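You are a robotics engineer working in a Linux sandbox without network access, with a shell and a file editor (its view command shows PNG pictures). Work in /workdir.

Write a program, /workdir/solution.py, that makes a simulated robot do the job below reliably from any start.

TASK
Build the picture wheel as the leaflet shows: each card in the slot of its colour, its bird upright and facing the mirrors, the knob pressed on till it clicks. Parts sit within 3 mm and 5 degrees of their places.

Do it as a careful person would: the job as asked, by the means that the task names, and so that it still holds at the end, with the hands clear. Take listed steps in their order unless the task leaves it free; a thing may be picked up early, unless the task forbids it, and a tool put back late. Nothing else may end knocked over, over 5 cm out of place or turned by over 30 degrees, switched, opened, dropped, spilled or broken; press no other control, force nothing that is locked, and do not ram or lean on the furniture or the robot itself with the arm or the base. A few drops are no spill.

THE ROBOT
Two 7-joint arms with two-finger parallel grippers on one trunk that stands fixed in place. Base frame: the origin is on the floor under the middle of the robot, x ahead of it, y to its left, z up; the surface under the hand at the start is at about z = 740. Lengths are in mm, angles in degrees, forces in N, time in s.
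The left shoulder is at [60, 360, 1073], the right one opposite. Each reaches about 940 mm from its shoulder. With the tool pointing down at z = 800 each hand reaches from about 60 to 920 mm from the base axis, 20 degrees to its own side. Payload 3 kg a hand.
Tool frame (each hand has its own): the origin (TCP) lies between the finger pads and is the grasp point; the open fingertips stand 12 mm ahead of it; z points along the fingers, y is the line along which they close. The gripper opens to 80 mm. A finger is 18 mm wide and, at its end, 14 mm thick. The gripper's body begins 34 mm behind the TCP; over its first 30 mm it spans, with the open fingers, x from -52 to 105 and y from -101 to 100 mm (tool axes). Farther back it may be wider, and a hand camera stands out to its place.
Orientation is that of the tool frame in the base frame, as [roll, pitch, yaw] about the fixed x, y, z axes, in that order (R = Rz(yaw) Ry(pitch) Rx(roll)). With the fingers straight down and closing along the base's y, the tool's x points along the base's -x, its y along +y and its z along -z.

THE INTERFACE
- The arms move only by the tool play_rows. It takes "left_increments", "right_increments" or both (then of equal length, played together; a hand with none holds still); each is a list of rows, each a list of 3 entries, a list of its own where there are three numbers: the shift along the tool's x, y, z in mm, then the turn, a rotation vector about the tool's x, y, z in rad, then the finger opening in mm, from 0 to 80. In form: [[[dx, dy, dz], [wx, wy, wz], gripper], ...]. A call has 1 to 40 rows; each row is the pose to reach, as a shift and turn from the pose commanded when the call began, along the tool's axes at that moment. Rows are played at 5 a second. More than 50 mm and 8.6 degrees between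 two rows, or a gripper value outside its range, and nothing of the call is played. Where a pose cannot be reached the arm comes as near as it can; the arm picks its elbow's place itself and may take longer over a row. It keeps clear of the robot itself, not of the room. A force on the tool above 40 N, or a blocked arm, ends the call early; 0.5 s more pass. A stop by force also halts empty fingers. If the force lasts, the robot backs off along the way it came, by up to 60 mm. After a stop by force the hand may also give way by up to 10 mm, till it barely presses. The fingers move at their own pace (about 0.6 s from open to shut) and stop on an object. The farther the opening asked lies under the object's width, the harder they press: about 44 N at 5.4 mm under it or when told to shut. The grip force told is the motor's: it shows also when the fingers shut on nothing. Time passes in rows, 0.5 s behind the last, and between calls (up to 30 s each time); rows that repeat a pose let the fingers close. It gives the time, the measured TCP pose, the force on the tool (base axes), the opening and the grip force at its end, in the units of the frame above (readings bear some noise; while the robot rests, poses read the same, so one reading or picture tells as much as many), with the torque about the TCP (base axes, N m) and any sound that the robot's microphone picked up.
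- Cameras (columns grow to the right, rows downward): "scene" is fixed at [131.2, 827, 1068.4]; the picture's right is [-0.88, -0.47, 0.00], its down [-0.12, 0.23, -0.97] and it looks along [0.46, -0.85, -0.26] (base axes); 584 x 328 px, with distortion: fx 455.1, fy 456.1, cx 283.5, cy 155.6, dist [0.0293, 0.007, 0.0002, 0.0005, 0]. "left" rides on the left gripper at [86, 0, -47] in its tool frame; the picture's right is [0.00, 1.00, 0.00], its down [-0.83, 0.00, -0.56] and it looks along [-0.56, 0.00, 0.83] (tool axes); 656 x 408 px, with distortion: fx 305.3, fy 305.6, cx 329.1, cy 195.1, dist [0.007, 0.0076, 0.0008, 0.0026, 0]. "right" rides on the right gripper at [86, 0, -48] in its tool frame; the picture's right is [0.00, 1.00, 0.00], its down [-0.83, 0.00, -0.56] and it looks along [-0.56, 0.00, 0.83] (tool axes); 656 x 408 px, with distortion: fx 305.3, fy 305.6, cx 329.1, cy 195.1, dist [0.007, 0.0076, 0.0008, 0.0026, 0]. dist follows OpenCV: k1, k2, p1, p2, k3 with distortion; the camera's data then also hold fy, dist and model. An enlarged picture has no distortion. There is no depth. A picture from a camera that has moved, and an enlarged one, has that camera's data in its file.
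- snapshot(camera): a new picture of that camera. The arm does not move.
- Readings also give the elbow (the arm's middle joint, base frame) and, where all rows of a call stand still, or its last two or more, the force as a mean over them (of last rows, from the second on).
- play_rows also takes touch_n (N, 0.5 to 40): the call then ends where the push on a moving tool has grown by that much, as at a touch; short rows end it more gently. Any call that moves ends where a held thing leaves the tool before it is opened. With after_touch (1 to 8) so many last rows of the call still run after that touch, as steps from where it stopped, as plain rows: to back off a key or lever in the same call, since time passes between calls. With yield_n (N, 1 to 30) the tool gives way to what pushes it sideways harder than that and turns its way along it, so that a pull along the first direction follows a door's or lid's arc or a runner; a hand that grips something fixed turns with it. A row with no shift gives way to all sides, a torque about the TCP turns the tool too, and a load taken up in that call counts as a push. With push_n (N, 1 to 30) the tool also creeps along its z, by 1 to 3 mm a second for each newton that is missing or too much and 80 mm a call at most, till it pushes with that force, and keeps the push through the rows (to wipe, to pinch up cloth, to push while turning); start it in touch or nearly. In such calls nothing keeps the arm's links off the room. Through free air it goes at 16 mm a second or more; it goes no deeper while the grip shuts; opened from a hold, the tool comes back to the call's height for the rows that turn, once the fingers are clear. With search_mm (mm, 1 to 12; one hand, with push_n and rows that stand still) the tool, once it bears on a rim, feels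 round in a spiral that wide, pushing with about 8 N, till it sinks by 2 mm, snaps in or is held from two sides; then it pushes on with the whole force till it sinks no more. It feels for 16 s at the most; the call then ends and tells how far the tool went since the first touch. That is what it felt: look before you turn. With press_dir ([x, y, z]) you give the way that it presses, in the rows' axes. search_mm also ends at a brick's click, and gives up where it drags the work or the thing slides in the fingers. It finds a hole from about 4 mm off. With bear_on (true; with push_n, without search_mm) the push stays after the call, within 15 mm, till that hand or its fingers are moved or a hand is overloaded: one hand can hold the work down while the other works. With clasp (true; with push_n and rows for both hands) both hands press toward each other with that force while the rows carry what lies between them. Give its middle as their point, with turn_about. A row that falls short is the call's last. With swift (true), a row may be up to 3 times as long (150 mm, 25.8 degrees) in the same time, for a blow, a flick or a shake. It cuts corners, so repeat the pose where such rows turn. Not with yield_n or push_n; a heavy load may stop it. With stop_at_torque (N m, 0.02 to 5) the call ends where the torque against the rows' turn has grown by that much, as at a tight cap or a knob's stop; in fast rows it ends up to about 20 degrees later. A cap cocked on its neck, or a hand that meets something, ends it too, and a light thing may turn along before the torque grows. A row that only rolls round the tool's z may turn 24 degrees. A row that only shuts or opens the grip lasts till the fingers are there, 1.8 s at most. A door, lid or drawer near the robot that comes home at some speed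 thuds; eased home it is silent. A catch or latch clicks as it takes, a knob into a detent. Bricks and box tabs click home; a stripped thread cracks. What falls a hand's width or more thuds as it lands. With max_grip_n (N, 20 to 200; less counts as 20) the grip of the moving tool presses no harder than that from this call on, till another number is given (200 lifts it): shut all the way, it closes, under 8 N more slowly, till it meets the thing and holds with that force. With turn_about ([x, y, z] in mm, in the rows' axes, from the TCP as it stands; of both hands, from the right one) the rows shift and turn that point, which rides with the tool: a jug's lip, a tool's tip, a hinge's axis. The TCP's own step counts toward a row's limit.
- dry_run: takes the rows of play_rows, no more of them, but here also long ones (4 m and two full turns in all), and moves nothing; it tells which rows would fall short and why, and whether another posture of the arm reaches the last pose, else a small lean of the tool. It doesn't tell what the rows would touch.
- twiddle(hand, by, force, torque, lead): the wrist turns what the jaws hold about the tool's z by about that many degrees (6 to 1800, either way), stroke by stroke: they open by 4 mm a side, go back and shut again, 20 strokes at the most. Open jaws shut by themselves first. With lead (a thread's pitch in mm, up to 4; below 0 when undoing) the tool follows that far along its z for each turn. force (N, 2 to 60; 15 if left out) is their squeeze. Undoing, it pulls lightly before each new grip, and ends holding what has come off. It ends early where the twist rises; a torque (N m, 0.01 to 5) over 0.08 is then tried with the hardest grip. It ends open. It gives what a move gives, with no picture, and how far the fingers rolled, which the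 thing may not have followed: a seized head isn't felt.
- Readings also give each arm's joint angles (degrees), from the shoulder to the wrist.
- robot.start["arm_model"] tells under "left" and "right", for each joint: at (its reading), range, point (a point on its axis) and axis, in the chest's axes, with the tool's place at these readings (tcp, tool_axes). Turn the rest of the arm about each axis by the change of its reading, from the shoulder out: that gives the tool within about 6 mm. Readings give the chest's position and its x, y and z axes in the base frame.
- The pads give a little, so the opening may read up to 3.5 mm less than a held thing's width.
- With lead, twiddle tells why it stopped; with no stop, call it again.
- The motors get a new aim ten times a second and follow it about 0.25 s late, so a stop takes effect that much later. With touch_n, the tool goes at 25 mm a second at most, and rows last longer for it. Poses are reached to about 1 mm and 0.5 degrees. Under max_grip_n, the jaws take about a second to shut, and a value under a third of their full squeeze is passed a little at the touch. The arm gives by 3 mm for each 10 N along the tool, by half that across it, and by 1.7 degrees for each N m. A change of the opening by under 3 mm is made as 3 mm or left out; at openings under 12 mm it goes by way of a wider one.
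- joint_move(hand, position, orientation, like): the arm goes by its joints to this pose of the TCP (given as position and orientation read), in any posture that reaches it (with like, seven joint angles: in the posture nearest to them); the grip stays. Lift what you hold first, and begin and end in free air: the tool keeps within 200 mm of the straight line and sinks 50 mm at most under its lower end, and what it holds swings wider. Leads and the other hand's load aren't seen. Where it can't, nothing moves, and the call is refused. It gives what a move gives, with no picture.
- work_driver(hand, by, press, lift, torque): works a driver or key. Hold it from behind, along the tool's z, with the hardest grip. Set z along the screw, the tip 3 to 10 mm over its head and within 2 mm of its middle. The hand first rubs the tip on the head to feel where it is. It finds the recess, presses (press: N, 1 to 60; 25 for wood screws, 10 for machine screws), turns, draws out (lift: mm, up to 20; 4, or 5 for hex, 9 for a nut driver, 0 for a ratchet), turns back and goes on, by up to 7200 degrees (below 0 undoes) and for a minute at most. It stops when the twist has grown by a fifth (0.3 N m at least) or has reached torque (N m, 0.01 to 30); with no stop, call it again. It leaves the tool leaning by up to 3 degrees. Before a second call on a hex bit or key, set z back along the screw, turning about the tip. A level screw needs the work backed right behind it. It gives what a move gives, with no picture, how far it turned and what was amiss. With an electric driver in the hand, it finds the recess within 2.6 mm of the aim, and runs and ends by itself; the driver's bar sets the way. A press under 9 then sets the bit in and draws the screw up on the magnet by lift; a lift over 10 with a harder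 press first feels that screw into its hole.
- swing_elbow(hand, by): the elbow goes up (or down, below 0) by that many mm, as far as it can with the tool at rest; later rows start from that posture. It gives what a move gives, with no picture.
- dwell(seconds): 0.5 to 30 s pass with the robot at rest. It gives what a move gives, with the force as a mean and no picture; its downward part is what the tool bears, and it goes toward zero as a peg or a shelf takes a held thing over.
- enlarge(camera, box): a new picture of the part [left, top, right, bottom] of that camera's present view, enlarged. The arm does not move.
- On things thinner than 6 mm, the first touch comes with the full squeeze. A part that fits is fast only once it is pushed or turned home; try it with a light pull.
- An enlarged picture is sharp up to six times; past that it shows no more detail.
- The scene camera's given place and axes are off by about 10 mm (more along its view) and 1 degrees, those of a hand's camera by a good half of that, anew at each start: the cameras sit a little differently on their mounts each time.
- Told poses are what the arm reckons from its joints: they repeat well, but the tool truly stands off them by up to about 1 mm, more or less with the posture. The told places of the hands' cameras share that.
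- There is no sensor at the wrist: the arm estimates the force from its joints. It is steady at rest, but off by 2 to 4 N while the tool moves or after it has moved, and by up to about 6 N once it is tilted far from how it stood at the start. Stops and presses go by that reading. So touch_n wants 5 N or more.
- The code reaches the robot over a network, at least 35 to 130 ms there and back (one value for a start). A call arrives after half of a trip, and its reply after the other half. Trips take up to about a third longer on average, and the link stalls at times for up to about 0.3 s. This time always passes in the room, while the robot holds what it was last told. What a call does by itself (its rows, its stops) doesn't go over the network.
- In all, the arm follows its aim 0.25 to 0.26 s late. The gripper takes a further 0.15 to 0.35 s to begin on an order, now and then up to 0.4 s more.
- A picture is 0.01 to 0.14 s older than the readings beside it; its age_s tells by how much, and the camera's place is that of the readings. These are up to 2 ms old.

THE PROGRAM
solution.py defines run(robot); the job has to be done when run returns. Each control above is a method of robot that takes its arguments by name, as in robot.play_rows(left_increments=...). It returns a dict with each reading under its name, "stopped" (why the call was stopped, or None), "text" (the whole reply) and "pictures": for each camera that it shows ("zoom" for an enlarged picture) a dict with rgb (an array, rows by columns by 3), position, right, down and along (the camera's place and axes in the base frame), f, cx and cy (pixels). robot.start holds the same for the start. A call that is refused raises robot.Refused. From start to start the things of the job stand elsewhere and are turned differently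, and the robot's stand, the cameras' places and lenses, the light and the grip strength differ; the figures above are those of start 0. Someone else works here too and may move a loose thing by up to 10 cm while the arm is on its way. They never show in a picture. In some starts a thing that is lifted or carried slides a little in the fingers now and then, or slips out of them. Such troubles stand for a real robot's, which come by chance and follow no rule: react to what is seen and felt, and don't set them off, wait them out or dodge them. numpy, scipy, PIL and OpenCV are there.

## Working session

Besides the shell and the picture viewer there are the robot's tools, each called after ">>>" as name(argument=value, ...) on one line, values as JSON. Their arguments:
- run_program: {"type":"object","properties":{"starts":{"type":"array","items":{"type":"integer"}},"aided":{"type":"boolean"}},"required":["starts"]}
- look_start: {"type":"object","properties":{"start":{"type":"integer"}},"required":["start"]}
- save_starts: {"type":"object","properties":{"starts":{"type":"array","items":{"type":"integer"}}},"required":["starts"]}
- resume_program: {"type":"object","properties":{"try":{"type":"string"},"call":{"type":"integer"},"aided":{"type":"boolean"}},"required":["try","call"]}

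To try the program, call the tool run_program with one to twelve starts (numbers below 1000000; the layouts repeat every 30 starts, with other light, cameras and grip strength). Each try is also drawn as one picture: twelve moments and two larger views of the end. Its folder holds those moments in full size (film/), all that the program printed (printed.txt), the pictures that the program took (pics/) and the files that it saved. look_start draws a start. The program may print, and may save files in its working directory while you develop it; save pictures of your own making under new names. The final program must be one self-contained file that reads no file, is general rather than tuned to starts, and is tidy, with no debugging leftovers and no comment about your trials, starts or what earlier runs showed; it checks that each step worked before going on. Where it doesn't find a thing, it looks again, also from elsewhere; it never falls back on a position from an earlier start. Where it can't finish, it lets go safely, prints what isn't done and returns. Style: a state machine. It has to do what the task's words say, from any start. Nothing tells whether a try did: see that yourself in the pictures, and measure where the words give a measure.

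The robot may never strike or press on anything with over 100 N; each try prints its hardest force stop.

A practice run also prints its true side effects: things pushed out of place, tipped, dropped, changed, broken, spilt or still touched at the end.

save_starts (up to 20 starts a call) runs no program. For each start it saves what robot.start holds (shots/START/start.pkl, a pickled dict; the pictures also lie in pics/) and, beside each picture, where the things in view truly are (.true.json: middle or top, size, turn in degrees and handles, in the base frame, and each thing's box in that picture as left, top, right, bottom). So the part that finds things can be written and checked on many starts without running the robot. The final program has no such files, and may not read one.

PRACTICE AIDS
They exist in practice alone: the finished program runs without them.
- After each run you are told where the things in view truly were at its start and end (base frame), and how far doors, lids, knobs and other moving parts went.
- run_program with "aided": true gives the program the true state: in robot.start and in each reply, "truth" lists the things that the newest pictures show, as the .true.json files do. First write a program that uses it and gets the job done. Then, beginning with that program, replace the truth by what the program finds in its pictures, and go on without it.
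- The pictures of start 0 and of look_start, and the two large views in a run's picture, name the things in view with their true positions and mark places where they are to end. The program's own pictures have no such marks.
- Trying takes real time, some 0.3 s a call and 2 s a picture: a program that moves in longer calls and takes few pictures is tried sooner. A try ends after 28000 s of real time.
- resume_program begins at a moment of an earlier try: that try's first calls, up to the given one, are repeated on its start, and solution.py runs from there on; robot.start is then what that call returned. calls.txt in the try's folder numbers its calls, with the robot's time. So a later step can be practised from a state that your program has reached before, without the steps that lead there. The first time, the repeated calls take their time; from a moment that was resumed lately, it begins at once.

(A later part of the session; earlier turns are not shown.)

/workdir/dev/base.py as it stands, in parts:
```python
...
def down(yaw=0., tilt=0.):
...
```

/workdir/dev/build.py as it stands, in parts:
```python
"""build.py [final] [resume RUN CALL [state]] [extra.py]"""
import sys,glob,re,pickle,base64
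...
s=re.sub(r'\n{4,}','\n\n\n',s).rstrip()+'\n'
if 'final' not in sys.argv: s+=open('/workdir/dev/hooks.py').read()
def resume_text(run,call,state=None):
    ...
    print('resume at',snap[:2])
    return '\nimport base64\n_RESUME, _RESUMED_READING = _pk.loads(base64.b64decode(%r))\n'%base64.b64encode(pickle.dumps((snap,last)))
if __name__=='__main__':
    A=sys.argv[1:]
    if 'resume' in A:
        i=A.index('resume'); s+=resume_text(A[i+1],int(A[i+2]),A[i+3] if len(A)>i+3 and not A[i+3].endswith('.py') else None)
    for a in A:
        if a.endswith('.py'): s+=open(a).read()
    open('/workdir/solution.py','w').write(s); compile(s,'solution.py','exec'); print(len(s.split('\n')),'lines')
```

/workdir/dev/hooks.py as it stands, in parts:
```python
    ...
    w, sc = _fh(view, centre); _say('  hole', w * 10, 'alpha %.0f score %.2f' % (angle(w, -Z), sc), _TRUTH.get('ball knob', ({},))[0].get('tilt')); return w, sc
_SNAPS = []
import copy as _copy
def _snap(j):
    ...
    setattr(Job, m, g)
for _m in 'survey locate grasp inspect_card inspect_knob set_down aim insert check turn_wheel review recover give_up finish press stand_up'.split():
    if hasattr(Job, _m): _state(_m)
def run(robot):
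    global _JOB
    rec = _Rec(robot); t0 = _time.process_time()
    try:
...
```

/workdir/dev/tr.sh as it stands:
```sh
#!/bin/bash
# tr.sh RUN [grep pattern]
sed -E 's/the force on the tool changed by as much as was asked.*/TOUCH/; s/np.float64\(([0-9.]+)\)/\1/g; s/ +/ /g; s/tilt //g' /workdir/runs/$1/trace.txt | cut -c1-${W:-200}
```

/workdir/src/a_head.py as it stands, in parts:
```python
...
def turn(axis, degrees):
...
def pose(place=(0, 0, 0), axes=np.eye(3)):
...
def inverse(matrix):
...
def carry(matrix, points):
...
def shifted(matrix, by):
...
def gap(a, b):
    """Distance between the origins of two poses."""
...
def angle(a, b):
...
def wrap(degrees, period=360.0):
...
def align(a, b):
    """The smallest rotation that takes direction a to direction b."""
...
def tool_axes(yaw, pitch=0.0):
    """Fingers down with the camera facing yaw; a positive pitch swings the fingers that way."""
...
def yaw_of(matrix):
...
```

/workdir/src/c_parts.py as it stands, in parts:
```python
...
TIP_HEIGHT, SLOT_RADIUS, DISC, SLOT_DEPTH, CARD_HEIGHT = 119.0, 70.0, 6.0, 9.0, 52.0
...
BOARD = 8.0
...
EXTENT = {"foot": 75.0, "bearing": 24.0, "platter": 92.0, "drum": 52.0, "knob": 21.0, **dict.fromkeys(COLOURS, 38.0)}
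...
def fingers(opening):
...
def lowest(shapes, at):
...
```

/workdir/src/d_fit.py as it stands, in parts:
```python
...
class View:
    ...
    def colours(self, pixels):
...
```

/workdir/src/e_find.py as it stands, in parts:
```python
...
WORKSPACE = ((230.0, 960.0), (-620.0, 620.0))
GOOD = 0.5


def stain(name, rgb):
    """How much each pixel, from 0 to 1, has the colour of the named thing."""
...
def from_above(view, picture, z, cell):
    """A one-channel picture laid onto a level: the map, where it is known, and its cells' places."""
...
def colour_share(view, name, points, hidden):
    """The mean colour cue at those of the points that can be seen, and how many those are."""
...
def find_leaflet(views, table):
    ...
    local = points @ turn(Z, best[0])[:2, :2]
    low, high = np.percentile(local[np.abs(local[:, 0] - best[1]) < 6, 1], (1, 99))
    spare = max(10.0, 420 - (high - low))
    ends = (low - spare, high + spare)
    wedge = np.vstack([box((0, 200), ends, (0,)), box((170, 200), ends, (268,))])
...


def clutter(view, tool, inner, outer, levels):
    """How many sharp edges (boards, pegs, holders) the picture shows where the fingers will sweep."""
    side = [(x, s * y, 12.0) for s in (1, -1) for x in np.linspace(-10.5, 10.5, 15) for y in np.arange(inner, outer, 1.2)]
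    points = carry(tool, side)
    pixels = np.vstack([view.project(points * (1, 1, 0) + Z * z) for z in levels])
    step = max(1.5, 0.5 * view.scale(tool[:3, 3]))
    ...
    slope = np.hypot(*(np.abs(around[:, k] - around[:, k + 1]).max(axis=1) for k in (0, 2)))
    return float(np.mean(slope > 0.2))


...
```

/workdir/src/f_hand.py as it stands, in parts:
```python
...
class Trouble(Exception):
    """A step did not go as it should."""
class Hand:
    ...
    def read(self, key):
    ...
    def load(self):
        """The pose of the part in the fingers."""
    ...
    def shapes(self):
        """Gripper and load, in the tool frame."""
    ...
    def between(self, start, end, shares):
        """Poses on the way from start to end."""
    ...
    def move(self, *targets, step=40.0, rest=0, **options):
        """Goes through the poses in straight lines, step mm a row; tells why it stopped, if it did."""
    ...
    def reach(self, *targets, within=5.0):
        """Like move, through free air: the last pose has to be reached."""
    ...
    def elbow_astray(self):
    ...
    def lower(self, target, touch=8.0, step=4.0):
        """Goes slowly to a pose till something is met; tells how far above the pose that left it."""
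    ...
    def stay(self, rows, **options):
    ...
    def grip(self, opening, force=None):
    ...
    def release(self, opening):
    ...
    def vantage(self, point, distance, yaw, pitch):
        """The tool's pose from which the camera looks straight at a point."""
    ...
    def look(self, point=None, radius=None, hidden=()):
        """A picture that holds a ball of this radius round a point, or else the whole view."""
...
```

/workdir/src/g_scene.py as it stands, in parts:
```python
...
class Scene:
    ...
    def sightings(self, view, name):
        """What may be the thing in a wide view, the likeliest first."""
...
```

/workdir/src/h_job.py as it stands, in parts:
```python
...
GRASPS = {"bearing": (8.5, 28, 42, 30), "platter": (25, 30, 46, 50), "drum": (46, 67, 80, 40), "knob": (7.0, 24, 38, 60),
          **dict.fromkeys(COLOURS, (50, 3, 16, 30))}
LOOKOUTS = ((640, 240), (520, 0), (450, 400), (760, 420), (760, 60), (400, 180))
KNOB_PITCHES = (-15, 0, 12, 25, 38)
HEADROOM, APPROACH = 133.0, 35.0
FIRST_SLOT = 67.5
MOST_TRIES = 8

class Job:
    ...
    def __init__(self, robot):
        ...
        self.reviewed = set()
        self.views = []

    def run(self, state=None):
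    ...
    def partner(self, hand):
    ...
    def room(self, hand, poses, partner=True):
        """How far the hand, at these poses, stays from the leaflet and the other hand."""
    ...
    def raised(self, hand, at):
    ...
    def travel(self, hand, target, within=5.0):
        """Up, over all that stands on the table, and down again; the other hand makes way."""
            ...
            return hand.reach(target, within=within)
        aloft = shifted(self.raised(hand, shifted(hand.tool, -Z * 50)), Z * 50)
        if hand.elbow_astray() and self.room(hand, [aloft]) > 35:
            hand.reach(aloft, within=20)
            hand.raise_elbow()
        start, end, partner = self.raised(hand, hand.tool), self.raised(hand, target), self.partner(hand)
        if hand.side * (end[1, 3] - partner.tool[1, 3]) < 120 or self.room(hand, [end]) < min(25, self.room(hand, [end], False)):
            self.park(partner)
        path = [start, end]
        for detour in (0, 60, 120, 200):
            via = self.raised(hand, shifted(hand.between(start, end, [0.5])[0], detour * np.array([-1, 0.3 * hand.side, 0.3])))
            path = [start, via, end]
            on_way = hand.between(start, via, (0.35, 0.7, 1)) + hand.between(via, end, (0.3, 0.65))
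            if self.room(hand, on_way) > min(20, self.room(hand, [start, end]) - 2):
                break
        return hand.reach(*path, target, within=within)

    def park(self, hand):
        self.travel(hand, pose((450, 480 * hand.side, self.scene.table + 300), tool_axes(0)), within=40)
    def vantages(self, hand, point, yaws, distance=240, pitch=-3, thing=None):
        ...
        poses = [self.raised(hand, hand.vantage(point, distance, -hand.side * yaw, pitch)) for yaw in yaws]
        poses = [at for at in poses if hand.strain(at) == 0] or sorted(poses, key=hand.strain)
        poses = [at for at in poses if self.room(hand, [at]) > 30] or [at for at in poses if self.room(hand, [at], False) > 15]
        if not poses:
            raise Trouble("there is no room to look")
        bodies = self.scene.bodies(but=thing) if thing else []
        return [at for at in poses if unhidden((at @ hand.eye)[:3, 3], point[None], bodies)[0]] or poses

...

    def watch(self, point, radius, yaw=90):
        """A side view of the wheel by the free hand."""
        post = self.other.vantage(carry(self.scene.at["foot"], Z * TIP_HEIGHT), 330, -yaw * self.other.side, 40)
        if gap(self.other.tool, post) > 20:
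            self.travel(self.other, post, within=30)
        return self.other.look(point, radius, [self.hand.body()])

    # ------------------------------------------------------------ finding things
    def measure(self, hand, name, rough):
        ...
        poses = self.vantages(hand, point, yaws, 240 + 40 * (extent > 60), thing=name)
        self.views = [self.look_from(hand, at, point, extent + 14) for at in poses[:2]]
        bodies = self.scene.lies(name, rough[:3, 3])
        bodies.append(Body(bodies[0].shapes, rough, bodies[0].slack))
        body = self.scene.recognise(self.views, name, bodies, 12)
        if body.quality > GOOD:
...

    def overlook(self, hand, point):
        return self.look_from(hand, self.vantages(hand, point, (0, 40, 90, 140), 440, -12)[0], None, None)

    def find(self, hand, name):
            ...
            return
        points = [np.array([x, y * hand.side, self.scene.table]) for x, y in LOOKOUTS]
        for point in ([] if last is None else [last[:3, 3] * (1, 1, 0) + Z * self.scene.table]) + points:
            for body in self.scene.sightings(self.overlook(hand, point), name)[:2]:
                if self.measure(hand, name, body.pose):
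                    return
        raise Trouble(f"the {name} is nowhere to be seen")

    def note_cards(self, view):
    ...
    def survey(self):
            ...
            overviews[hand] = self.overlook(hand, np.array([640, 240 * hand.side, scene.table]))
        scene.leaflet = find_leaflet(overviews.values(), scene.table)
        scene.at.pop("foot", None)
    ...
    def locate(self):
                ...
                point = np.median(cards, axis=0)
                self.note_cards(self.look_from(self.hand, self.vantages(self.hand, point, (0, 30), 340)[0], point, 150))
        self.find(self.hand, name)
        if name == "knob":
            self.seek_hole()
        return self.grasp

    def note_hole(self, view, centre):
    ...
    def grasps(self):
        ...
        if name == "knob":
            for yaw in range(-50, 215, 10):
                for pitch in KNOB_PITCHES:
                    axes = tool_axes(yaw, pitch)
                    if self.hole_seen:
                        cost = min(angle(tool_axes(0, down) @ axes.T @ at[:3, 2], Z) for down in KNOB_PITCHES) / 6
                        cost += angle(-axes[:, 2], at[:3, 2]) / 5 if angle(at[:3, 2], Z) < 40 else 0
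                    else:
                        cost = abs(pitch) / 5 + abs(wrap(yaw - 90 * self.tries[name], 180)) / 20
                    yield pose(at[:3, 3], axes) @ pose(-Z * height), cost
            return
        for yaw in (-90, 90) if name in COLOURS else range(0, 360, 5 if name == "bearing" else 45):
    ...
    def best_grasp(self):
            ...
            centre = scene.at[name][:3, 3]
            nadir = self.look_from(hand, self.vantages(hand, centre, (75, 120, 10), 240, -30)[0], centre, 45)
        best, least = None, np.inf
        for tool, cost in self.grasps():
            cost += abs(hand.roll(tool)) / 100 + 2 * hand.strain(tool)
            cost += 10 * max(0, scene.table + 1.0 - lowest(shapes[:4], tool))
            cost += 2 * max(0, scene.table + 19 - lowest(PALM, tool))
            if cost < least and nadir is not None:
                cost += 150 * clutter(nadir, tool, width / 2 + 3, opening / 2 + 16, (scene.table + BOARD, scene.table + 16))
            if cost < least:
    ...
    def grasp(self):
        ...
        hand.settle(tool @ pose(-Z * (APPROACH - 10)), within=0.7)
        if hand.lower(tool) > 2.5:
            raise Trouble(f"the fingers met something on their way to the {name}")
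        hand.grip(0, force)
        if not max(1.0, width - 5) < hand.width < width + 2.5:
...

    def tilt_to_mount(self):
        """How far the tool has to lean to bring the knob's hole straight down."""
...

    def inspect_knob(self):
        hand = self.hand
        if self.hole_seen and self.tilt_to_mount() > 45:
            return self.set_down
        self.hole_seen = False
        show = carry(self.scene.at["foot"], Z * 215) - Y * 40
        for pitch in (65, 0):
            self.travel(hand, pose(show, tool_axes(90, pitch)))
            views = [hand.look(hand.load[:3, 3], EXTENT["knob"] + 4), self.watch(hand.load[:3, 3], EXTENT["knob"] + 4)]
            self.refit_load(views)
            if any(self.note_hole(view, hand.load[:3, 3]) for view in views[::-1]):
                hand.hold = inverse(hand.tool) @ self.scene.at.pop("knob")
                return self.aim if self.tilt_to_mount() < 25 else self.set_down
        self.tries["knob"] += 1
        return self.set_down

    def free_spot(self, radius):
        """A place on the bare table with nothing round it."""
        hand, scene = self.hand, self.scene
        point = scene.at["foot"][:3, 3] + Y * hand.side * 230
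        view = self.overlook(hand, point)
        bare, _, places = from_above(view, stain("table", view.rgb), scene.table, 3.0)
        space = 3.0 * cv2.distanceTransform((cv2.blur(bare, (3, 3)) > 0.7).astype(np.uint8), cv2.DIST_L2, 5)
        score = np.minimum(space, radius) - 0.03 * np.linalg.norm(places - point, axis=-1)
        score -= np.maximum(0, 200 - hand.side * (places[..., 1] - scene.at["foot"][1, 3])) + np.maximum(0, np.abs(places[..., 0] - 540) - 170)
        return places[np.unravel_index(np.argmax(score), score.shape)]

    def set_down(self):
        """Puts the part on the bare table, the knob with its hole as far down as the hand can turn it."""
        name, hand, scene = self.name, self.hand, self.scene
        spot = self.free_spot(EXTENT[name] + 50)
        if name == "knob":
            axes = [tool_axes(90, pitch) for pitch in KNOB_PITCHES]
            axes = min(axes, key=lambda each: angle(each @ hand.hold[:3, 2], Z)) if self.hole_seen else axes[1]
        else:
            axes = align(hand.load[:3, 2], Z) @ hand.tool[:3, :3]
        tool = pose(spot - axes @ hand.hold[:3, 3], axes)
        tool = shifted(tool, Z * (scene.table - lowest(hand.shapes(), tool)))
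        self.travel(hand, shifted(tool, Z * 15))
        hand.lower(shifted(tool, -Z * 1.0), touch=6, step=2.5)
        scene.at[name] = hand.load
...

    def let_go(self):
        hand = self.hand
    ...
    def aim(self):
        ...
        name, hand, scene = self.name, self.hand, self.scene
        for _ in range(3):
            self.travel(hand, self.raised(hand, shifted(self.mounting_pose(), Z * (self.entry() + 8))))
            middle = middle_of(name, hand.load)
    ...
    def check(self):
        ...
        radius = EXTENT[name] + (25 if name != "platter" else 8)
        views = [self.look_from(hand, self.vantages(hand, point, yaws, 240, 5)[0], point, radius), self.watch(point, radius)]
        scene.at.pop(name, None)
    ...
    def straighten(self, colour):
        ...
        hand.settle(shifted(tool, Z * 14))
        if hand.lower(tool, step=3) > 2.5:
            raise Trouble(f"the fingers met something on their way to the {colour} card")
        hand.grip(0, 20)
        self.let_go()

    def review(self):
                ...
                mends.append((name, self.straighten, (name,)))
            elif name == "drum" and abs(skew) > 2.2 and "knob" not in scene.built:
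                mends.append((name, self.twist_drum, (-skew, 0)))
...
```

```bash
cd /workdir && cp -r src src_bak1 && python - <<'EOF'
import re
def sub(path, old, new):
    s=open(path).read()
    assert s.count(old)==1, (path, old[:60], s.count(old))
    open(path,'w').write(s.replace(old,new))
J='src/h_job.py'; E='src/e_find.py'
# leaflet window
sub(E,'''    low, high = np.percentile(local[np.abs(local[:, 0] - best[1]) < 6, 1], (1, 99))
    spare = max(10.0, 420 - (high - low))
''','''    along = np.sort(local[np.abs(local[:, 0] - best[1]) < 6, 1])
    counts = np.searchsorted(along, along + LEAFLET_WIDTH + 8) - np.arange(len(along))
    low, high = np.percentile(along[np.argmax(counts):][:counts.max()], (1, 99))
    spare = max(10.0, LEAFLET_WIDTH - (high - low))
''')
sub(E,'GOOD = 0.5\n','LEAFLET_WIDTH = 420.0\nGOOD = 0.5\n')
s=open(E).read()
s=re.sub(r'def colour_share.*?\n\n\n','',s,flags=re.S,count=1); open(E,'w').write(s)
sub(E,'''def clutter(view, tool, inner, outer, levels):
    """How many sharp edges (boards, pegs, holders) the picture shows where the fingers will sweep."""
''','''def clutter(view, tool, inner, outer, table):
    """How much of the fingers' sweep the picture shows on sharp edges (pegs, holders) or on a board too high for them."""
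''')
sub(E,'''Z * z) for z in levels])''','''Z * (table + z)) for z in (BOARD, 2 * BOARD)])''')
sub(E,'''    return float(np.mean(slope > 0.2))
''','''    board = (stain("table", view.colours(pixels)) == 0) & (points[:, 2].min() < table + BOARD + 0.7)
    return float(np.mean((slope > 0.2) | board))
''')
# travel
sub(J,'''        aloft = shifted(self.raised(hand, shifted(hand.tool, -Z * 50)), Z * 50)
        if hand.elbow_astray() and self.room(hand, [aloft]) > 35:
            hand.reach(aloft, within=20)
''','''        aloft = shifted(self.raised(hand, pose(hand.tool[:3, 3] - Z * 50, tool_axes(yaw_of(hand.tool)))), Z * 50)
        if hand.elbow_astray() and self.room(hand, [aloft]) > 35 and hand.strain(aloft) == 0:
            hand.reach(self.raised(hand, hand.tool), aloft, within=20)
''')
sub(J,'''            self.park(partner)
        path = [start, end]
        for detour in (0, 60, 120, 200):
            via = self.raised(hand, shifted(hand.between(start, end, [0.5])[0], detour * np.array([-1, 0.3 * hand.side, 0.3])))
            path = [start, via, end]
            on_way = hand.between(start, via, (0.35, 0.7, 1)) + hand.between(via, end, (0.3, 0.65))
            if self.room(hand, on_way) > min(20, self.room(hand, [start, end]) - 2):
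                break
        return hand.reach(*path, target, within=within)
''','''            self.park(partner)
        wanted, ways = min(20, self.room(hand, [start, end]) - 2), []
        for detour in (0, 60, -60, 120, 200):
            via = self.raised(hand, shifted(hand.between(start, end, [0.5])[0], (-detour, 0.3 * abs(detour) * hand.side, 0.3 * detour)))
            on_way = hand.between(start, via, (0.35, 0.7, 1)) + hand.between(via, end, (0.3, 0.65))
            strain = max(map(hand.strain, on_way)) - max(hand.strain(start), hand.strain(end))
            ways.append((max(0, wanted - self.room(hand, on_way)) + 0.2 * max(0, strain - 10), via))
            if ways[-1][0] == 0:
                break
        return hand.reach(start, min(ways, key=lambda way: way[0])[1], end, target, within=within)
''')
sub(J,'''        poses = [at for at in poses if hand.strain(at) == 0] or sorted(poses, key=hand.strain)
''','''        poses = [at for at in poses if hand.strain(at) == 0] or [at for at in sorted(poses, key=hand.strain) if hand.strain(at) < 25]
''')
sub(J,'''        if not poses:
            raise Trouble("there is no room to look")
''','')
sub(J,'''    def watch(self, point, radius, yaw=90):
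        """A side view of the wheel by the free hand."""
        post = self.other.vantage(carry(self.scene.at["foot"], Z * TIP_HEIGHT), 330, -yaw * self.other.side, 40)
        if gap(self.other.tool, post) > 20:
            self.travel(self.other, post, within=30)
        return self.other.look(point, radius, [self.hand.body()])
''','''    def view_of(self, hand, point, radius, yaws, distance=240, pitch=-3):
        """A picture of a point from the first of these yaws that has room."""
        for further in (0, -50, 60):
            for at in self.vantages(hand, point, yaws, distance + further, pitch + abs(further) / 5)[:1]:
                return self.look_from(hand, at, point if radius else None, radius)
        raise Trouble("there is no room to look")

    def take_post(self, yaw=90):
        """Brings the free hand to where it sees the wheel from the side."""
        other, tip = self.other, carry(self.scene.at["foot"], Z * TIP_HEIGHT)
        posts = [other.vantage(tip, distance, -yaw * other.side, 40) for distance in (360, 400, 440)]
        if min(gap(other.tool, post) for post in posts) > 20:
            self.travel(other, max(posts, key=lambda post: min(30, self.room(other, [self.raised(other, post)]))), within=30)

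    def watch(self, point, radius, yaw=90):
        self.take_post(yaw)
        return self.other.look(point, radius, [self.hand.body()])
''')
sub(J,'''        if hand.side * (end[1, 3] - partner.tool[1, 3]) < 120 or self.room(hand, [end]) < min(25, self.room(hand, [end], False)):
''','''        crossing = hand.side * (end[1, 3] - partner.tool[1, 3]) < 120 and not partner.part
        if crossing or self.room(hand, [end]) < min(12 if partner.part else 25, self.room(hand, [end], False)):
''')
sub(J,'''        self.views = [self.look_from(hand, at, point, extent + 14) for at in poses[:2]]
''','''        self.views = [self.look_from(hand, at, point, extent + 14) for at in poses[:2]]
        if not self.views:
            return False
''')
sub(J,'''        return self.look_from(hand, self.vantages(hand, point, (0, 40, 90, 140), 440, -12)[0], None, None)
''','''        return self.view_of(hand, point, None, (0, 40, 90, 140), 440, -12)
''')
sub(J,'''        points = [np.array([x, y * hand.side, self.scene.table]) for x, y in LOOKOUTS]
        for point in ([] if last is None else [last[:3, 3] * (1, 1, 0) + Z * self.scene.table]) + points:
            for body in self.scene.sightings(self.overlook(hand, point), name)[:2]:
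                if self.measure(hand, name, body.pose):
                    return
''','''        if name != "foot":
            self.scene.at.pop(name, None)
        for x, y in ([] if last is None else [last[:2, 3] * (1, hand.side)]) + list(LOOKOUTS):
            for at in self.vantages(hand, np.array([x, y * hand.side, self.scene.table]), (0, 40, 90, 140), 440, -12)[:1]:
                for body in self.scene.sightings(self.look_from(hand, at, None, None), name)[:2]:
                    if self.measure(hand, name, body.pose):
                        return
''')
sub(J,'''self.note_cards(self.look_from(self.hand, self.vantages(self.hand, point, (0, 30), 340)[0], point, 150))''','''self.note_cards(self.view_of(self.hand, point, 150, (0, 30, -30, 60), 340))''')
sub(J,'''            nadir = self.look_from(hand, self.vantages(hand, centre, (75, 120, 10), 240, -30)[0], centre, 45)
''','''            nadir = self.view_of(hand, centre, 45, (75, 120, 10, 170), 240, -30)
''')
sub(J,'''(scene.table + BOARD, scene.table + 16))''','''scene.table)''')
sub(J,'''            cost += 10 * max(0, scene.table + 1.0''','''            cost += 40 * sum(gap(tool, at) < 10 and abs(wrap(yaw_of(tool) - yaw_of(at), 180)) < 25 for at in self.blocked)
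            cost += 10 * max(0, scene.table + 1.0''')
sub(J,'''        if hand.lower(tool) > 2.5:
            raise Trouble(f"the fingers met something on their way to the {name}")
''','''        if hand.lower(tool, step=3) > 2.5:
            self.blocked.append(tool)
            raise Trouble(f"the fingers met something on their way to the {name}")
''')
sub(J,'''        self.views = []
''','''        self.views, self.blocked, self.spot = [], [], None
''')
sub(J,'''views = [self.look_from(hand, self.vantages(hand, point, yaws, 240, 5)[0], point, radius), self.watch(point, radius)]''','''views = [self.view_of(hand, point, radius, yaws, 240, 5), self.watch(point, radius)]''')
sub(J,'''        for _ in range(3):
            self.travel(hand, self.raised(hand, shifted(self.mounting_pose()''','''        for _ in range(3):
            self.travel(hand, self.raised(hand, shifted(self.mounting_pose()''')
# knob
sub(J,'KNOB_PITCHES = (-15, 0, 12, 25, 38)\n','MOST_LEAN = 20.0\n')
sub(J,'MOST_TRIES = 8','MOST_TRIES = 10')
sub(J,'(50, 3, 16, 30)','(47, 3, 16, 30)')
sub(J,'''            for yaw in range(-50, 215, 10):
                for pitch in KNOB_PITCHES:
                    axes = tool_axes(yaw, pitch)
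                    if self.hole_seen:
                        cost = min(angle(tool_axes(0, down) @ axes.T @ at[:3, 2], Z) for down in KNOB_PITCHES) / 6
                        cost += angle(-axes[:, 2], at[:3, 2]) / 5 if angle(at[:3, 2], Z) < 40 else 0
                    else:
                        cost = abs(pitch) / 5 + abs(wrap(yaw - 90 * self.tries[name], 180)) / 20
                    yield pose(at[:3, 3], axes) @ pose(-Z * height), cost
''','''            for yaw in range(-70, 235, 5):
                for pitch in (0, 15, -15):
                    axes = tool_axes(yaw, pitch)
                    if self.hole_seen:
                        askew = abs(90 - angle(axes[:, 1], at[:3, 2]))
                        cost = min(askew, MOST_LEAN) / 3 + 8 * (askew > MOST_LEAN - 4)
                    else:
                        cost = abs(wrap(yaw - 90 * self.tries[name], 180)) / 30
                    yield pose(at[:3, 3], axes) @ pose(-Z * height), cost + abs(pitch) / 3
''')
sub(J,'''        if name == "knob":
            self.seek_hole()
''','''        if name == "knob":
            self.seek_hole()
            self.spot = self.free_spot() if self.hole_seen else None
''')
s=open(J).read()
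a=s.index('    def tilt_to_mount'); b=s.index('    def let_go')
s=s[:a]+'''    def inspect_knob(self):
        """Finds the hole of the knob in the fingers, and from that what to do with it."""
        hand = self.hand
        if not self.hole_seen or angle(hand.hold[:3, 2], -Z) < 2 * MOST_LEAN:
            self.hole_seen = False
            show = carry(self.scene.at["foot"], Z * 215) - Y * 40
            for pitch in (65, 0):
                self.travel(hand, pose(show, tool_axes(90, pitch)))
                views = [hand.look(hand.load[:3, 3], EXTENT["knob"] + 4), self.watch(hand.load[:3, 3], EXTENT["knob"] + 4)]
                self.refit_load(views)
                if any(self.note_hole(view, hand.load[:3, 3]) for view in views[::-1]):
                    hand.hold = inverse(hand.tool) @ self.scene.at.pop("knob")
                    break
        if self.hole_seen and angle(hand.hold[:3, 2], -Z) < MOST_LEAN + 3:
            return self.aim
        self.tries["knob"] += 1
        if self.tries["knob"] >= MOST_TRIES:
            return self.give_up
        return self.roll if self.hole_seen and abs(90 - angle(hand.hold[:3, 2], Y)) < MOST_LEAN else self.set_down

    def free_spot(self, radius=75):
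        """A place on the bare table with nothing round it."""
        hand, scene = self.hand, self.scene
        point = scene.at["foot"][:3, 3] + Y * hand.side * 230
        view = self.overlook(hand, point)
        bare, _, places = from_above(view, stain("table", view.rgb), scene.table, 3.0)
        space = 3.0 * cv2.distanceTransform((cv2.blur(bare, (3, 3)) > 0.7).astype(np.uint8), cv2.DIST_L2, 5)
        score = np.minimum(space, radius) - 0.03 * np.linalg.norm(places - point, axis=-1)
        score -= np.maximum(0, 200 - hand.side * (places[..., 1] - scene.at["foot"][1, 3])) + np.maximum(0, np.abs(places[..., 0] - 540) - 170)
        return places[np.unravel_index(np.argmax(score), score.shape)]

    def touch_down(self, spot, axes):
        """Lowers the part till it rests on the table at a spot."""
        hand = self.hand
        tool = pose(spot - axes @ hand.hold[:3, 3], axes)
        tool = shifted(tool, Z * (self.scene.table - lowest(hand.shapes(), tool)))
        self.travel(hand, shifted(tool, Z * 15))
        hand.lower(shifted(tool, -Z * 1.0), touch=6, step=2.5)

    def roll(self):
        """Rolls the knob over the table, between the pads as on an axle, till its hole points down."""
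        hand = self.hand
        if self.spot is None:
            self.spot = self.free_spot()
        length = -12.0 * np.arctan2(hand.hold[0, 2], -hand.hold[2, 2])
        axes = tool_axes(70)
        self.touch_down(self.spot - axes[:, 0] * length / 2, axes)
        hand.grip(0, 20)
        hand.stay(5, push_n=ROLLING_PUSH)
        start, rolled = hand.tool, 0.0
        for _ in range(4):
            if abs(length - rolled) > 1.0:
                hand.move(hand.tool @ pose(X * (length - rolled)), step=2, rest=2, push_n=ROLLING_PUSH)
                rolled = (inverse(start) @ hand.tool)[0, 3]
        hand.move(shifted(hand.tool, Z * 12), step=3)
        hand.grip(0, GRASPS["knob"][3])
        hand.hold = pose(hand.hold[:3, 3], turn(Y, -np.degrees(rolled / 12.0)) @ hand.hold[:3, :3])
        return self.inspect_knob

    def set_down(self):
        """Puts the part on the bare table, and lets it come to rest between the fingers."""
        name, hand = self.name, self.hand
        axes = tool_axes(70) if name == "knob" else align(hand.load[:3, 2], Z) @ hand.tool[:3, :3]
        self.touch_down(self.free_spot(EXTENT[name] + 50), axes)
        self.scene.at[name] = hand.load
        hand.release(hand.width + 5)
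        hand.stay(8)
        self.let_go()
        return self.locate

'''+s[b:]
s=s.replace('MOST_LEAN = 20.0\n','MOST_LEAN, ROLLING_PUSH = 20.0, 18.0\n')
s=s.replace('and abs(skew) > 2.2 and','and abs(skew) > 2.6 and')
open(J,'w').write(s)
sub('dev/hooks.py',"finish press stand_up'","finish press roll stand_up'")
sub('dev/hooks.py',"_SNAPS = []\n","_SNAPS = []; _DEFAULTS = dict(blocked=[], spot=None)\n")
EOF
python dev/build.py && python - <<'EOF'
import pickle
for r in (0,3,4,8):
    S=pickle.load(open(f'/workdir/runs/015_start{r}/snaps.pkl','rb'))
    print(r,[(n,m) for n,m,d in S if d['job']['name']=='knob'][:4])
EOF
```

```text
1664 lines
0 [(344, 'locate'), (361, 'grasp'), (371, 'inspect_knob'), (371, 'set_down')]
3 [(365, 'locate'), (369, 'grasp'), (378, 'inspect_knob'), (378, 'set_down')]
4 [(389, 'locate'), (395, 'grasp'), (403, 'inspect_knob'), (403, 'set_down')]
8 [(358, 'locate'), (362, 'grasp'), (371, 'inspect_knob'), (371, 'set_down')]
```

```bash
cd /workdir && python - <<'EOF'
s=open('dev/build.py').read()
s=s.replace('''    return '\\nimport base64\\n_RESUME, _RESUMED_READING = _pk.loads(base64.b64decode(%r))\\n'%base64.b64encode(pickle.dumps((snap,last)))''',
'''    clock=[e[2]['clock'] for e in L[:call+1] if isinstance(e[2],dict) and 'clock' in e[2]][-1]
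    return '\\nimport base64\\n_RESUMES.append(_pk.loads(base64.b64decode(%r)))\\n'%base64.b64encode(pickle.dumps((snap,last,clock)))''')
s=s.replace('''    if 'resume' in A:
        i=A.index('resume'); s+=resume_text(A[i+1],int(A[i+2]),A[i+3] if len(A)>i+3 and not A[i+3].endswith('.py') else None)''',
'''    for a in A:
        if '@' in a:
            f=a.split('@'); s+=resume_text(f[0],int(f[1]),f[2] if len(f)>2 else None)''')
s=s.replace('[resume RUN CALL [state]]','[RUN@CALL[@state] ...]')
open('dev/build.py','w').write(s)
h=open('dev/hooks.py').read()
h=h.replace("def run(robot):\n    global _JOB\n","_RESUMES = []\ndef _pick(robot):\n    global _RESUME, _RESUMED_READING\n    if _RESUMES: _RESUME, _RESUMED_READING, _ = min(_RESUMES, key=lambda e: abs(e[2] - robot.start['clock']))\ndef run(robot):\n    global _JOB\n    _pick(robot)\n")
open('dev/hooks.py','w').write(h)
EOF
python dev/build.py 015_start0@344@locate 015_start3@365@locate 015_start4@389@locate 015_start8@358@locate
```

```text
resume at (344, 'locate')
resume at (365, 'locate')
resume at (389, 'locate')
resume at (358, 'locate')
1681 lines
```

>>> resume_program(try="015_start8", call=358, aided=true)

```text
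start 8: the program ran to its end; ended at 842 s after 161 calls; force stops 1, the hardest at 40 N; side effects: none; picture: runs/018_start8/film.png
truly, at the start (base frame, mm): walnut wheel foot middle [631.0, 74.0, 799.0], turned -63.0 degrees; brass bearing middle [535.0, 428.0, 753.0], turned 176.0 degrees; slotted platter middle [679.0, 315.0, 762.0], turned -52.0 degrees; mirror drum middle [736.0, -70.0, 775.0], turned 81.0 degrees; red bird card middle [605.0, -183.0, 774.0], turned -90.0 degrees; orange bird card middle [535.0, -237.0, 774.0], turned -90.0 degrees; yellow bird card middle [605.0, -291.0, 774.0], turned -90.0 degrees; green bird card middle [535.0, -129.0, 774.0], turned -90.0 degrees; teal bird card middle [535.0, -291.0, 774.0], turned -90.0 degrees; blue bird card middle [605.0, -237.0, 774.0], turned -90.0 degrees; purple bird card middle [535.0, -183.0, 774.0], turned -90.0 degrees; pink bird card middle [605.0, -129.0, 774.0], turned -90.0 degrees; ball knob middle [466.0, -206.0, 751.0], turned -78.0 degrees; bird card board middle [630.0, -210.0, 748.0], turned -90.0 degrees; platter board middle [644.0, 320.0, 750.0], turned -97.0 degrees
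truly, at the end (base frame, mm): walnut wheel foot middle [631.0, 74.0, 799.0], turned -63.0 degrees; slotted platter middle [631.0, 74.0, 794.0], turned 154.0 degrees; mirror drum middle [632.0, 74.0, 817.0], turned -161.0 degrees; red bird card middle [600.0, 11.0, 812.0], turned 153.0 degrees; orange bird card middle [565.0, 51.0, 812.0], turned 109.0 degrees; yellow bird card middle [568.0, 105.0, 812.0], turned 64.0 degrees; green bird card middle [609.0, 140.0, 812.0], turned 19.0 degrees; teal bird card middle [662.0, 137.0, 812.0], turned -26.0 degrees; blue bird card middle [697.0, 96.0, 812.0], turned -71.0 degrees; purple bird card middle [694.0, 43.0, 812.0], turned -116.0 degrees; pink bird card middle [654.0, 7.0, 812.0], turned -162.0 degrees; ball knob middle [629.0, -405.0, 751.0], turned -162.0 degrees; platter board middle [644.0, 320.0, 750.0], turned -97.0 degrees; bird card board middle [628.0, -210.0, 748.0], turned -90.0 degrees
Not done: knob
calls 162 clock 842.1 cpu 5
```

>>> resume_program(try="015_start4", call=389, aided=true)

```text
start 4: the program ran to its end; ended at 1003 s after 255 calls; force stops 7, the hardest at 100 N; side effects: none; picture: runs/019_start4/film.png
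truly, at the start (base frame, mm): walnut wheel foot middle [372.0, -8.0, 799.0], turned 78.0 degrees; brass bearing middle [386.0, 336.0, 753.0], turned -100.0 degrees; slotted platter middle [519.0, 312.0, 762.0], turned -55.0 degrees; mirror drum middle [549.0, -187.0, 779.0], turned -42.0 degrees; red bird card middle [455.0, -183.0, 774.0], turned -90.0 degrees; orange bird card middle [385.0, -237.0, 774.0], turned -90.0 degrees; yellow bird card middle [455.0, -291.0, 774.0], turned -90.0 degrees; green bird card middle [385.0, -129.0, 774.0], turned -90.0 degrees; teal bird card middle [385.0, -291.0, 774.0], turned -90.0 degrees; blue bird card middle [455.0, -237.0, 774.0], turned -90.0 degrees; purple bird card middle [385.0, -183.0, 774.0], turned -90.0 degrees; pink bird card middle [455.0, -129.0, 774.0], turned -90.0 degrees; ball knob middle [640.0, -293.0, 751.0], turned -91.0 degrees; picture wheel leaflet middle [830.0, 159.0, 873.0], turned -100.0 degrees; bird card board middle [480.0, -210.0, 748.0], turned -90.0 degrees
truly, at the end (base frame, mm): walnut wheel foot middle [372.0, -8.0, 799.0], turned 78.0 degrees; slotted platter middle [372.0, -8.0, 794.0], turned 150.0 degrees; mirror drum middle [372.0, -9.0, 817.0], turned 105.0 degrees; red bird card middle [337.0, -69.0, 812.0], turned 150.0 degrees; orange bird card middle [305.0, -26.0, 812.0], turned 105.0 degrees; yellow bird card middle [312.0, 28.0, 812.0], turned 60.0 degrees; green bird card middle [355.0, 59.0, 812.0], turned 14.0 degrees; teal bird card middle [407.0, 52.0, 812.0], turned -30.0 degrees; blue bird card middle [440.0, 10.0, 812.0], turned -75.0 degrees; purple bird card middle [433.0, -43.0, 812.0], turned -120.0 degrees; pink bird card middle [390.0, -76.0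, 812.0], turned -166.0 degrees; ball knob middle [415.0, -138.0, 759.0], turned -35.0 degrees; platter board middle [485.0, 318.0, 750.0], turned -100.0 degrees; bird card board middle [481.0, -210.0, 748.0], turned -90.0 degrees
knob: the knob slipped out of the fingers
knob: the knob is nowhere to be seen
knob: the knob is nowhere to be seen
knob: the knob is nowhere to be seen
knob: the knob is nowhere to be seen
knob: the knob is nowhere to be seen
knob: the knob is nowhere to be seen
knob: the knob is nowhere to be seen
Not done: knob
calls 256 clock 1003.1 cpu 11
```

```bash
cd /workdir && W=190 dev/tr.sh 018_start8 | head -70
```

```text
[locate knob] #0 t=0
 measure knob True [ 466.8 -206.3 751.2] ERR [ 0.8 -0.3 0.2] 0/180 q 0.99
 hole [-0.3 0.4 10. ] alpha 177 score 0.94 180
[grasp knob] #6 t=566
 grasp at [ 466.8 -206.3 758.2] yaw -215 lean 0
 lower left -0.0 F [0.2, -0.9, -1.5]
[inspect_knob knob] #14 t=581
[roll knob] #14 t=581
 lower left 0.9 F [-1.5, 0.9, 3.3]
 pushed [626.5, -418.3, 757.9] [-4.6, 1.4, 17.2] False
[inspect_knob knob] #22 t=598
 elbow left [64.8, 26.5, -62.7, 117.9, 29.5, 53.3, -103.6] -> [0.1, 13.1, 6.0, 119.0, -1.9, 48.4, -82.4]
 load moved 4.5 hold [0.7 0.1 2.6] lean 3.5 REL [-1.3 1. 1.1] q [0.83]
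 hole [ 8.5 4.9 -1.8] alpha 80 score 0.09 177
 hole [ 0.4 -10. 0.7] alpha 94 score 0.17 177
 load moved 0.5 hold [0.6 0.1 3. ] lean 3.5 REL [-1.2 1. -0.8] q [0.88]
 hole [-0.5 9.1 4.1] alpha 114 score 0.72 117
[roll knob] #31 t=613
 lower left 0.1 F [-0.3, -1.1, 2.0]
 pushed [628.2, -411.8, 753.3] [-8.3, 0.1, 18.3] False
[inspect_knob knob] #39 t=630
 load moved 0.4 hold [0.9 0.1 2.7] lean 2.5 REL [-0.8 1.4 0.5] q [0.84]
 hole [-9. 4.3 0.1] alpha 91 score 0.14 176
 hole [-2.4 -9.5 2. ] alpha 102 score 0.17 176
 load moved 0.2 hold [0.7 0.1 2.8] lean 2.5 REL [-1.1 1.8 -0.9] q [0.88]
 hole [-0.4 9.5 3.2] alpha 109 score 0.86 111
[roll knob] #45 t=637
 lower left 0.7 F [0.4, 0.7, -0.8]
 pushed [629.5, -410.8, 753.5] [-6.7, 1.4, 17.2] False
[inspect_knob knob] #53 t=654
 load moved 0.3 hold [0.9 0.1 2.7] lean 3.4 REL [-0.9 1. 1.6] q [0.8]
 hole [ 9. 4.2 -1.3] alpha 83 score 0.12 175
 hole [ 0.5 -10. 0.6] alpha 94 score 0.17 175
 load moved 0.1 hold [0.8 0.1 2.8] lean 3.4 REL [-1.5 0.7 -0.7] q [0.91]
 hole [-0.4 9.5 3. ] alpha 108 score 0.92 110
[roll knob] #59 t=661
 #61 right [628.6, -411.1, 753.8] F [1.0, 0.5, 0.0] w 22.6 stopped in row 7 (right hand): TOUCH
 lower left 0.9 F [1.0, 0.5, 0.0]
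 pushed [629.3, -411.1, 753.4] [-5.1, 0.4, 17.6] False
[inspect_knob knob] #67 t=678
 load moved 0.2 hold [1. 0.1 2.6] lean 2.3 REL [-0.6 1.5 1.7] q [0.82]
 hole [ 8.6 4.8 -1.7] alpha 80 score 0.09 173
 hole [-2. -9.6 2.2] alpha 103 score 0.17 173
 load moved 0.3 hold [0.7 0.1 2.8] lean 2.3 REL [-0.3 1.1 -0.7] q [0.92]
 hole [-0.5 9.6 2.8] alpha 106 score 0.96 108
[roll knob] #73 t=686
 #75 right [628.5, -410.8, 753.6] F [-0.2, 0.0, 0.1] w 22.6 stopped in row 7 (right hand): TOUCH
 lower left 0.7 F [-0.2, 0.0, 0.1]
 pushed [629.0, -410.8, 753.4] [-6.4, 2.9, 18.0] False
 #78 right [634.6, -402.5, 753.4] F [-1.0, 1.0, 2.0] w 22.6 stops so far: 1, the hardest at 40 N | stopped in row 9 (right hand): the force on the tool passed its limit at 40 N (the readings
 #79 right [639.8, -393.1, 753.6] F [-6.0, -2.2, 19.1] w 22.6 stops so far: 1, the hardest at 40 N
 #80 right [639.8, -393.1, 753.6] F [-5.5, -5.7, 16.5] w 22.6 stops so far: 1, the hardest at 40 N
 #81 right [641.2, -391.1, 753.3] F [-5.4, -5.7, 15.1] w 22.6 stops so far: 1, the hardest at 40 N
 #82 right [640.3, -386.9, 758.2] F [-0.9, 2.2, -1.0] w 22.6 stops so far: 1, the hardest at 40 N
 #83 right [640.3, -386.9, 758.2] F [-0.9, 2.0, -0.6] w 22.6 stops so far: 1, the hardest at 40 N
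[inspect_knob knob] #83 t=705
 #84 right [632.7, 32.9, 955.3] F [0.7, -2.5, -3.5] w 22.6 stops so far: 1, the hardest at 40 N
 load moved 0.2 hold [0.9 0. 2.7] lean 3.7 REL [-0.9 1.9 1.7] q [0.81]
 hole [-9. 4.3 0.1] alpha 91 score 0.14 173
 hole [ -0.4 -10. 0.6] alpha 93 score 0.17 173
 #87 right [632.9, 32.9, 954.0] F [-1.1, 0.6, -0.7] w 22.6 stops so far: 1, the hardest at 40 N
 load moved 0.2 hold [0.8 0.1 2.8] lean 3.7 REL [-0.7 0.1 -0.4] q [0.91]
 hole [-0.3 9.6 2.7] alpha 105 score 0.96 107
[roll knob] #89 t=713
 #90 right [630.5, -410.0, 769.3] F [1.2, 1.4, -1.3] w 22.6 stops so far: 1, the hardest at 40 N
 #91 right [628.6, -410.7, 753.2] F [-2.2, -0.6, 2.9] w 22.6 stops so far: 1, the hardest at 40 N
 lower left 0.3 F [-2.2, -0.6, 2.9]
 #92 right [628.6, -410.7, 753.3] F [-1.6, -0.4, 2.0] w 22.6 stops so far: 1, the hardest at 40 N
 #93 right [628.9, -410.6, 753.2] F [-8.3, 0.1, 18.1] w 22.6 stops so far: 1, the hardest at 40 N
 pushed [628.9, -410.6, 753.2] [-8.3, 0.1, 18.1] False
```

```bash
cd /workdir && W=230 dev/tr.sh 019_start4 | head -90
```

```text
[locate knob] #0 t=0
 elbow right [8.9, -17.6, 46.6, 144.7, 17.0, 48.9, 52.7] -> [53.3, -12.4, 2.2, 145.4, 0.9, 46.7, 64.9]
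 measure knob True [ 640.1 -292.9 750.7] ERR [ 0.1 0.1 -0.3] 0/157 q 0.86
 hole [-3.8 -0.4 9.2] alpha 158 score 1.00 157
[grasp knob] #8 t=605
 grasp at [ 640.1 -292.9 757.7] yaw 5 lean 0
 lower left -0.4 F [0.4, 4.6, 2.9]
[inspect_knob knob] #16 t=619
[roll knob] #16 t=619
 lower left 0.5 F [1.6, 2.5, 2.4]
 pushed [378.8, -385.8, 755.0] [1.6, 0.6, 16.6] False
 #21 right [369.2, -410.4, 752.4] F [1.3, 0.7, 2.1] w 22.3 stops so far: 1, the hardest at 55 N | stopped in row 16 (right hand): the force on the tool passed its limit at 55 N (the readings are from after the stop); the commanded
 #22 right [368.9, -413.0, 752.5] F [-0.9, 0.7, 0.5] w 22.3 stops so far: 2, the hardest at 91 N | stopped in row 5 (right hand): the force on the tool passed its limit at 91 N (the readings are from after the stop); the commanded
 #23 right [368.5, -413.8, 752.4] F [0.0, 10.1, 16.4] w 22.3 stops so far: 2, the hardest at 91 N
 #24 right [368.5, -414.8, 752.9] F [3.0, 0.4, 2.0] w 22.3 stops so far: 3, the hardest at 91 N | stopped in row 3 (right hand): the force on the tool passed its limit at 45 N (the readings are from after the stop); the commanded 
 #25 right [368.2, -414.7, 764.0] F [0.3, 1.8, 2.4] w 22.3 stops so far: 3, the hardest at 91 N
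 #26 right [368.2, -414.7, 764.0] F [0.2, 1.9, 2.3] w 22.0 stops so far: 3, the hardest at 91 N
[inspect_knob knob] #26 t=638
 #27 right [372.8, -49.0, 954.4] F [-0.8, 0.3, 3.3] w 22.0 stops so far: 3, the hardest at 91 N
 #29 left [367.9, 239.2, 973.4] F [-3.3, -2.5, -2.1] w 42.8 stops so far: 3, the hardest at 91 N
 load moved 3.9 hold [-2.5 -0. 4. ] lean 10.7 REL [-0.5 3. 1.1] q [0.91]
 hole [-8.7 4.8 -1.3] alpha 82 score 0.11 62
 hole [ 1.7 -8.3 -5.3] alpha 58 score 0.75 62
[roll knob] #30 t=644
 #31 right [375.0, -391.5, 769.5] F [-0.4, 1.1, 2.2] w 22.0 stops so far: 3, the hardest at 91 N
 #32 right [375.1, -391.8, 753.8] F [-0.8, -1.5, 3.1] w 22.0 stops so far: 3, the hardest at 91 N | stopped in row 7 (right hand): TOUCH
 lower left 0.7 F [-0.8, -1.5, 3.1]
 #33 right [375.1, -391.8, 753.8] F [-0.9, -1.5, 3.0] w 22.0 stops so far: 3, the hardest at 91 N
 #34 right [375.3, -391.8, 753.8] F [-3.7, -1.7, 18.1] w 22.0 stops so far: 3, the hardest at 91 N
 pushed [375.3, -391.8, 753.8] [-3.7, -1.7, 18.1] False
 #35 right [372.7, -401.5, 752.6] F [-0.8, 2.6, 2.4] w 22.3 stops so far: 4, the hardest at 91 N | stopped in row 8 (right hand): the force on the tool passed its limit at 83 N (the readings are from after the stop); the commanded
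 #36 right [372.0, -408.4, 752.6] F [1.6, 2.1, 1.8] w 22.3 stops so far: 5, the hardest at 91 N | stopped in row 6 (right hand): the force on the tool passed its limit at 70 N (the readings are from after the stop); the commanded 
 #37 right [370.9, -410.0, 752.5] F [0.5, 2.3, 4.1] w 22.3 stops so far: 6, the hardest at 100 N | stopped in row 5 (right hand): the force on the tool passed its limit at 100 N (the readings are from after the stop); the commande
 #38 right [370.1, -413.7, 752.5] F [1.1, 2.6, 3.1] w 22.3 stops so far: 7, the hardest at 100 N | stopped in row 5 (right hand): the force on the tool passed its limit at 44 N (the readings are from after the stop); the commanded
 #39 right [370.4, -414.1, 764.0] F [-1.1, 0.6, 0.8] w 22.3 stops so far: 7, the hardest at 100 N
 #40 right [370.5, -414.1, 764.0] F [-1.1, 0.5, 0.7] w 22.0 stops so far: 7, the hardest at 100 N
[inspect_knob knob] #40 t=662
 #41 right [396.4, -129.2, 934.5] F [-1.6, 0.3, 1.2] w 0.0 heard: thud | stops so far: 7, the hardest at 100 N | stopped in row 14 (right hand): the held thing left the tool; the commanded pose is now the measured one
 TROUBLE the knob slipped out of the fingers #41 q [0.91]
[recover knob] #41 t=666
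 #42 right [396.2, -129.3, 934.6] F [-0.3, 1.2, -0.1] w 13.0 stops so far: 7, the hardest at 100 N
 #43 right [393.7, -157.3, 956.3] F [0.8, 2.1, 0.6] w 13.0 stops so far: 7, the hardest at 100 N
[locate knob] #43 t=668
 #44 right [394.0, -157.0, 955.7] F [1.0, 0.6, 1.9] w 13.0 stops so far: 7, the hardest at 100 N
 #45 right [393.7, -156.5, 955.9] F [-1.0, 1.1, 0.9] w 13.0 stops so far: 7, the hardest at 100 N
 elbow right [35.2, -16.4, -4.2, 155.5, -1.7, 41.0, -53.3] -> [32.7, -16.5, -1.5, 155.6, -0.3, 40.9, -54.3]
 #46 right [362.4, -131.4, 893.1] F [-0.9, 0.4, 1.6] w 13.0 stops so far: 7, the hardest at 100 N
 #48 right [388.2, -161.8, 892.7] F [-0.4, 1.2, 2.6] w 13.0 stops so far: 7, the hardest at 100 N
 measure knob False [ 396.4 -129.2 746.1] q 0.06
 #50 right [312.6, -130.0, 1074.9] F [0.2, 1.1, 2.1] w 13.0 stops so far: 7, the hardest at 100 N
 #52 right [386.5, -139.0, 894.0] F [0.9, 0.4, 1.2] w 13.0 stops so far: 7, the hardest at 100 N
 #54 right [412.8, -173.4, 893.1] F [-0.5, 2.0, 0.9] w 13.0 stops so far: 7, the hardest at 100 N
 measure knob False [ 420.2 -139.4 746.5] q 0.38
 #56 right [555.5, -240.0, 1075.0] F [-0.5, 0.8, 1.3] w 13.0 stops so far: 7, the hardest at 100 N
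 #58 right [379.2, -137.9, 892.3] F [0.9, 1.2, 1.6] w 13.0 stops so far: 7, the hardest at 100 N
 #60 right [406.0, -168.3, 892.2] F [-0.1, 0.9, 1.3] w 13.0 stops so far: 7, the hardest at 100 N
 measure knob False [ 413.1 -135.3 745.8] q 0.22
 #62 right [434.5, -0.5, 1075.2] F [-0.5, 1.7, 1.4] w 13.0 stops so far: 7, the hardest at 100 N
 #64 right [383.3, -144.9, 892.5] F [0.2, 1.1, 3.8] w 13.0 stops so far: 7, the hardest at 100 N
 #66 right [409.5, -176.6, 891.5] F [0.3, 1.1, 0.0] w 13.0 stops so far: 7, the hardest at 100 N
 measure knob False [ 416.7 -143.3 745. ] q 0.33
 #68 right [365.9, -399.8, 1075.6] F [-0.4, 0.5, 2.0] w 13.0 stops so far: 7, the hardest at 100 N
 #70 right [384.4, -132.2, 891.9] F [-0.8, -0.5, 3.9] w 13.0 stops so far: 7, the hardest at 100 N
 #72 right [412.4, -164.0, 892.3] F [-0.5, 1.6, 1.7] w 13.0 stops so far: 7, the hardest at 100 N
 measure knob False [ 419.3 -130.5 745. ] q 0.29
 #74 right [675.1, -421.4, 1074.7] F [-0.2, 1.5, 1.6] w 13.0 stops so far: 7, the hardest at 100 N
 #76 right [676.2, -60.3, 1074.0] F [1.1, 0.6, 2.5] w 13.0 stops so far: 7, the hardest at 100 N
 #78 right [315.8, -181.1, 1076.5] F [1.1, 2.9, 2.0] w 13.0 stops so far: 7, the hardest at 100 N
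 #80 right [384.8, -139.4, 893.5] F [-0.8, 2.4, 1.2] w 13.0 stops so far: 7, the hardest at 100 N
 #82 right [412.4, -171.1, 894.3] F [-0.2, 2.0, 2.2] w 13.0 stops so far: 7, the hardest at 100 N
 measure knob False [ 419.6 -138.3 747.1] q 0.24
 TROUBLE the knob is nowhere to be seen #83 q [0.24]
[recover knob] #83 t=730
[locate knob] #83 t=730
 #84 right [555.9, -241.9, 1074.9] F [-0.2, 2.4, 1.2] w 13.0 stops so far: 7, the hardest at 100 N
 #86 right [379.5, -136.6, 893.1] F [0.7, 1.5, 1.3] w 13.0 stops so far: 7, the hardest at 100 N
 #88 right [405.0, -168.7, 893.1] F [0.2, 1.1, 0.9] w 13.0 stops so far: 7, the hardest at 100 N
 measure knob False [ 413. -135.8 746.3] q 0.26
 #90 right [436.0, -0.3, 1075.1] F [0.1, 0.7, 1.2] w 13.0 stops so far: 7, the hardest at 100 N
 #92 right [382.2, -144.6, 893.2] F [-0.1, 0.7, 2.2] w 13.0 stops so far: 7, the hardest at 100 N
 #94 right [408.8, -176.2, 892.3] F [-0.1, 2.0, 1.8] w 13.0 stops so far: 7, the hardest at 100 N
 measure knob False [ 416.8 -142.8 745.4] q 0.20
 #96 right [365.4, -401.2, 1074.4] F [1.6, 3.5, 0.7] w 13.0 stops so far: 7, the hardest at 100 N
 #98 right [386.1, -132.0, 891.7] F [0.5, 1.1, 1.9] w 13.0 stops so far: 7, the hardest at 100 N
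 #100 right [412.3, -164.1, 891.8] F [0.4, 2.4, 1.7] w 13.0 stops so far: 7, the hardest at 100 N
 measure knob False [ 419.2 -130.6 745.1] q 0.24
 #102 right [675.1, -421.6, 1075.2] F [-1.3, 3.3, 0.5] w 13.0 stops so far: 7, the hardest at 100 N
 #104 right [675.5, -59.4, 1075.3] F [-0.3, 0.7, 0.2] w 13.0 stops so far: 7, the hardest at 100 N
 #106 right [316.2, -182.5, 1073.9] F [1.2, 0.0, -0.5] w 13.0 stops so far: 7, the hardest at 100 N
 #108 right [385.7, -138.8, 894.0] F [0.4, -0.5, 2.9] w 13.0 stops so far: 7, the hardest at 100 N
```

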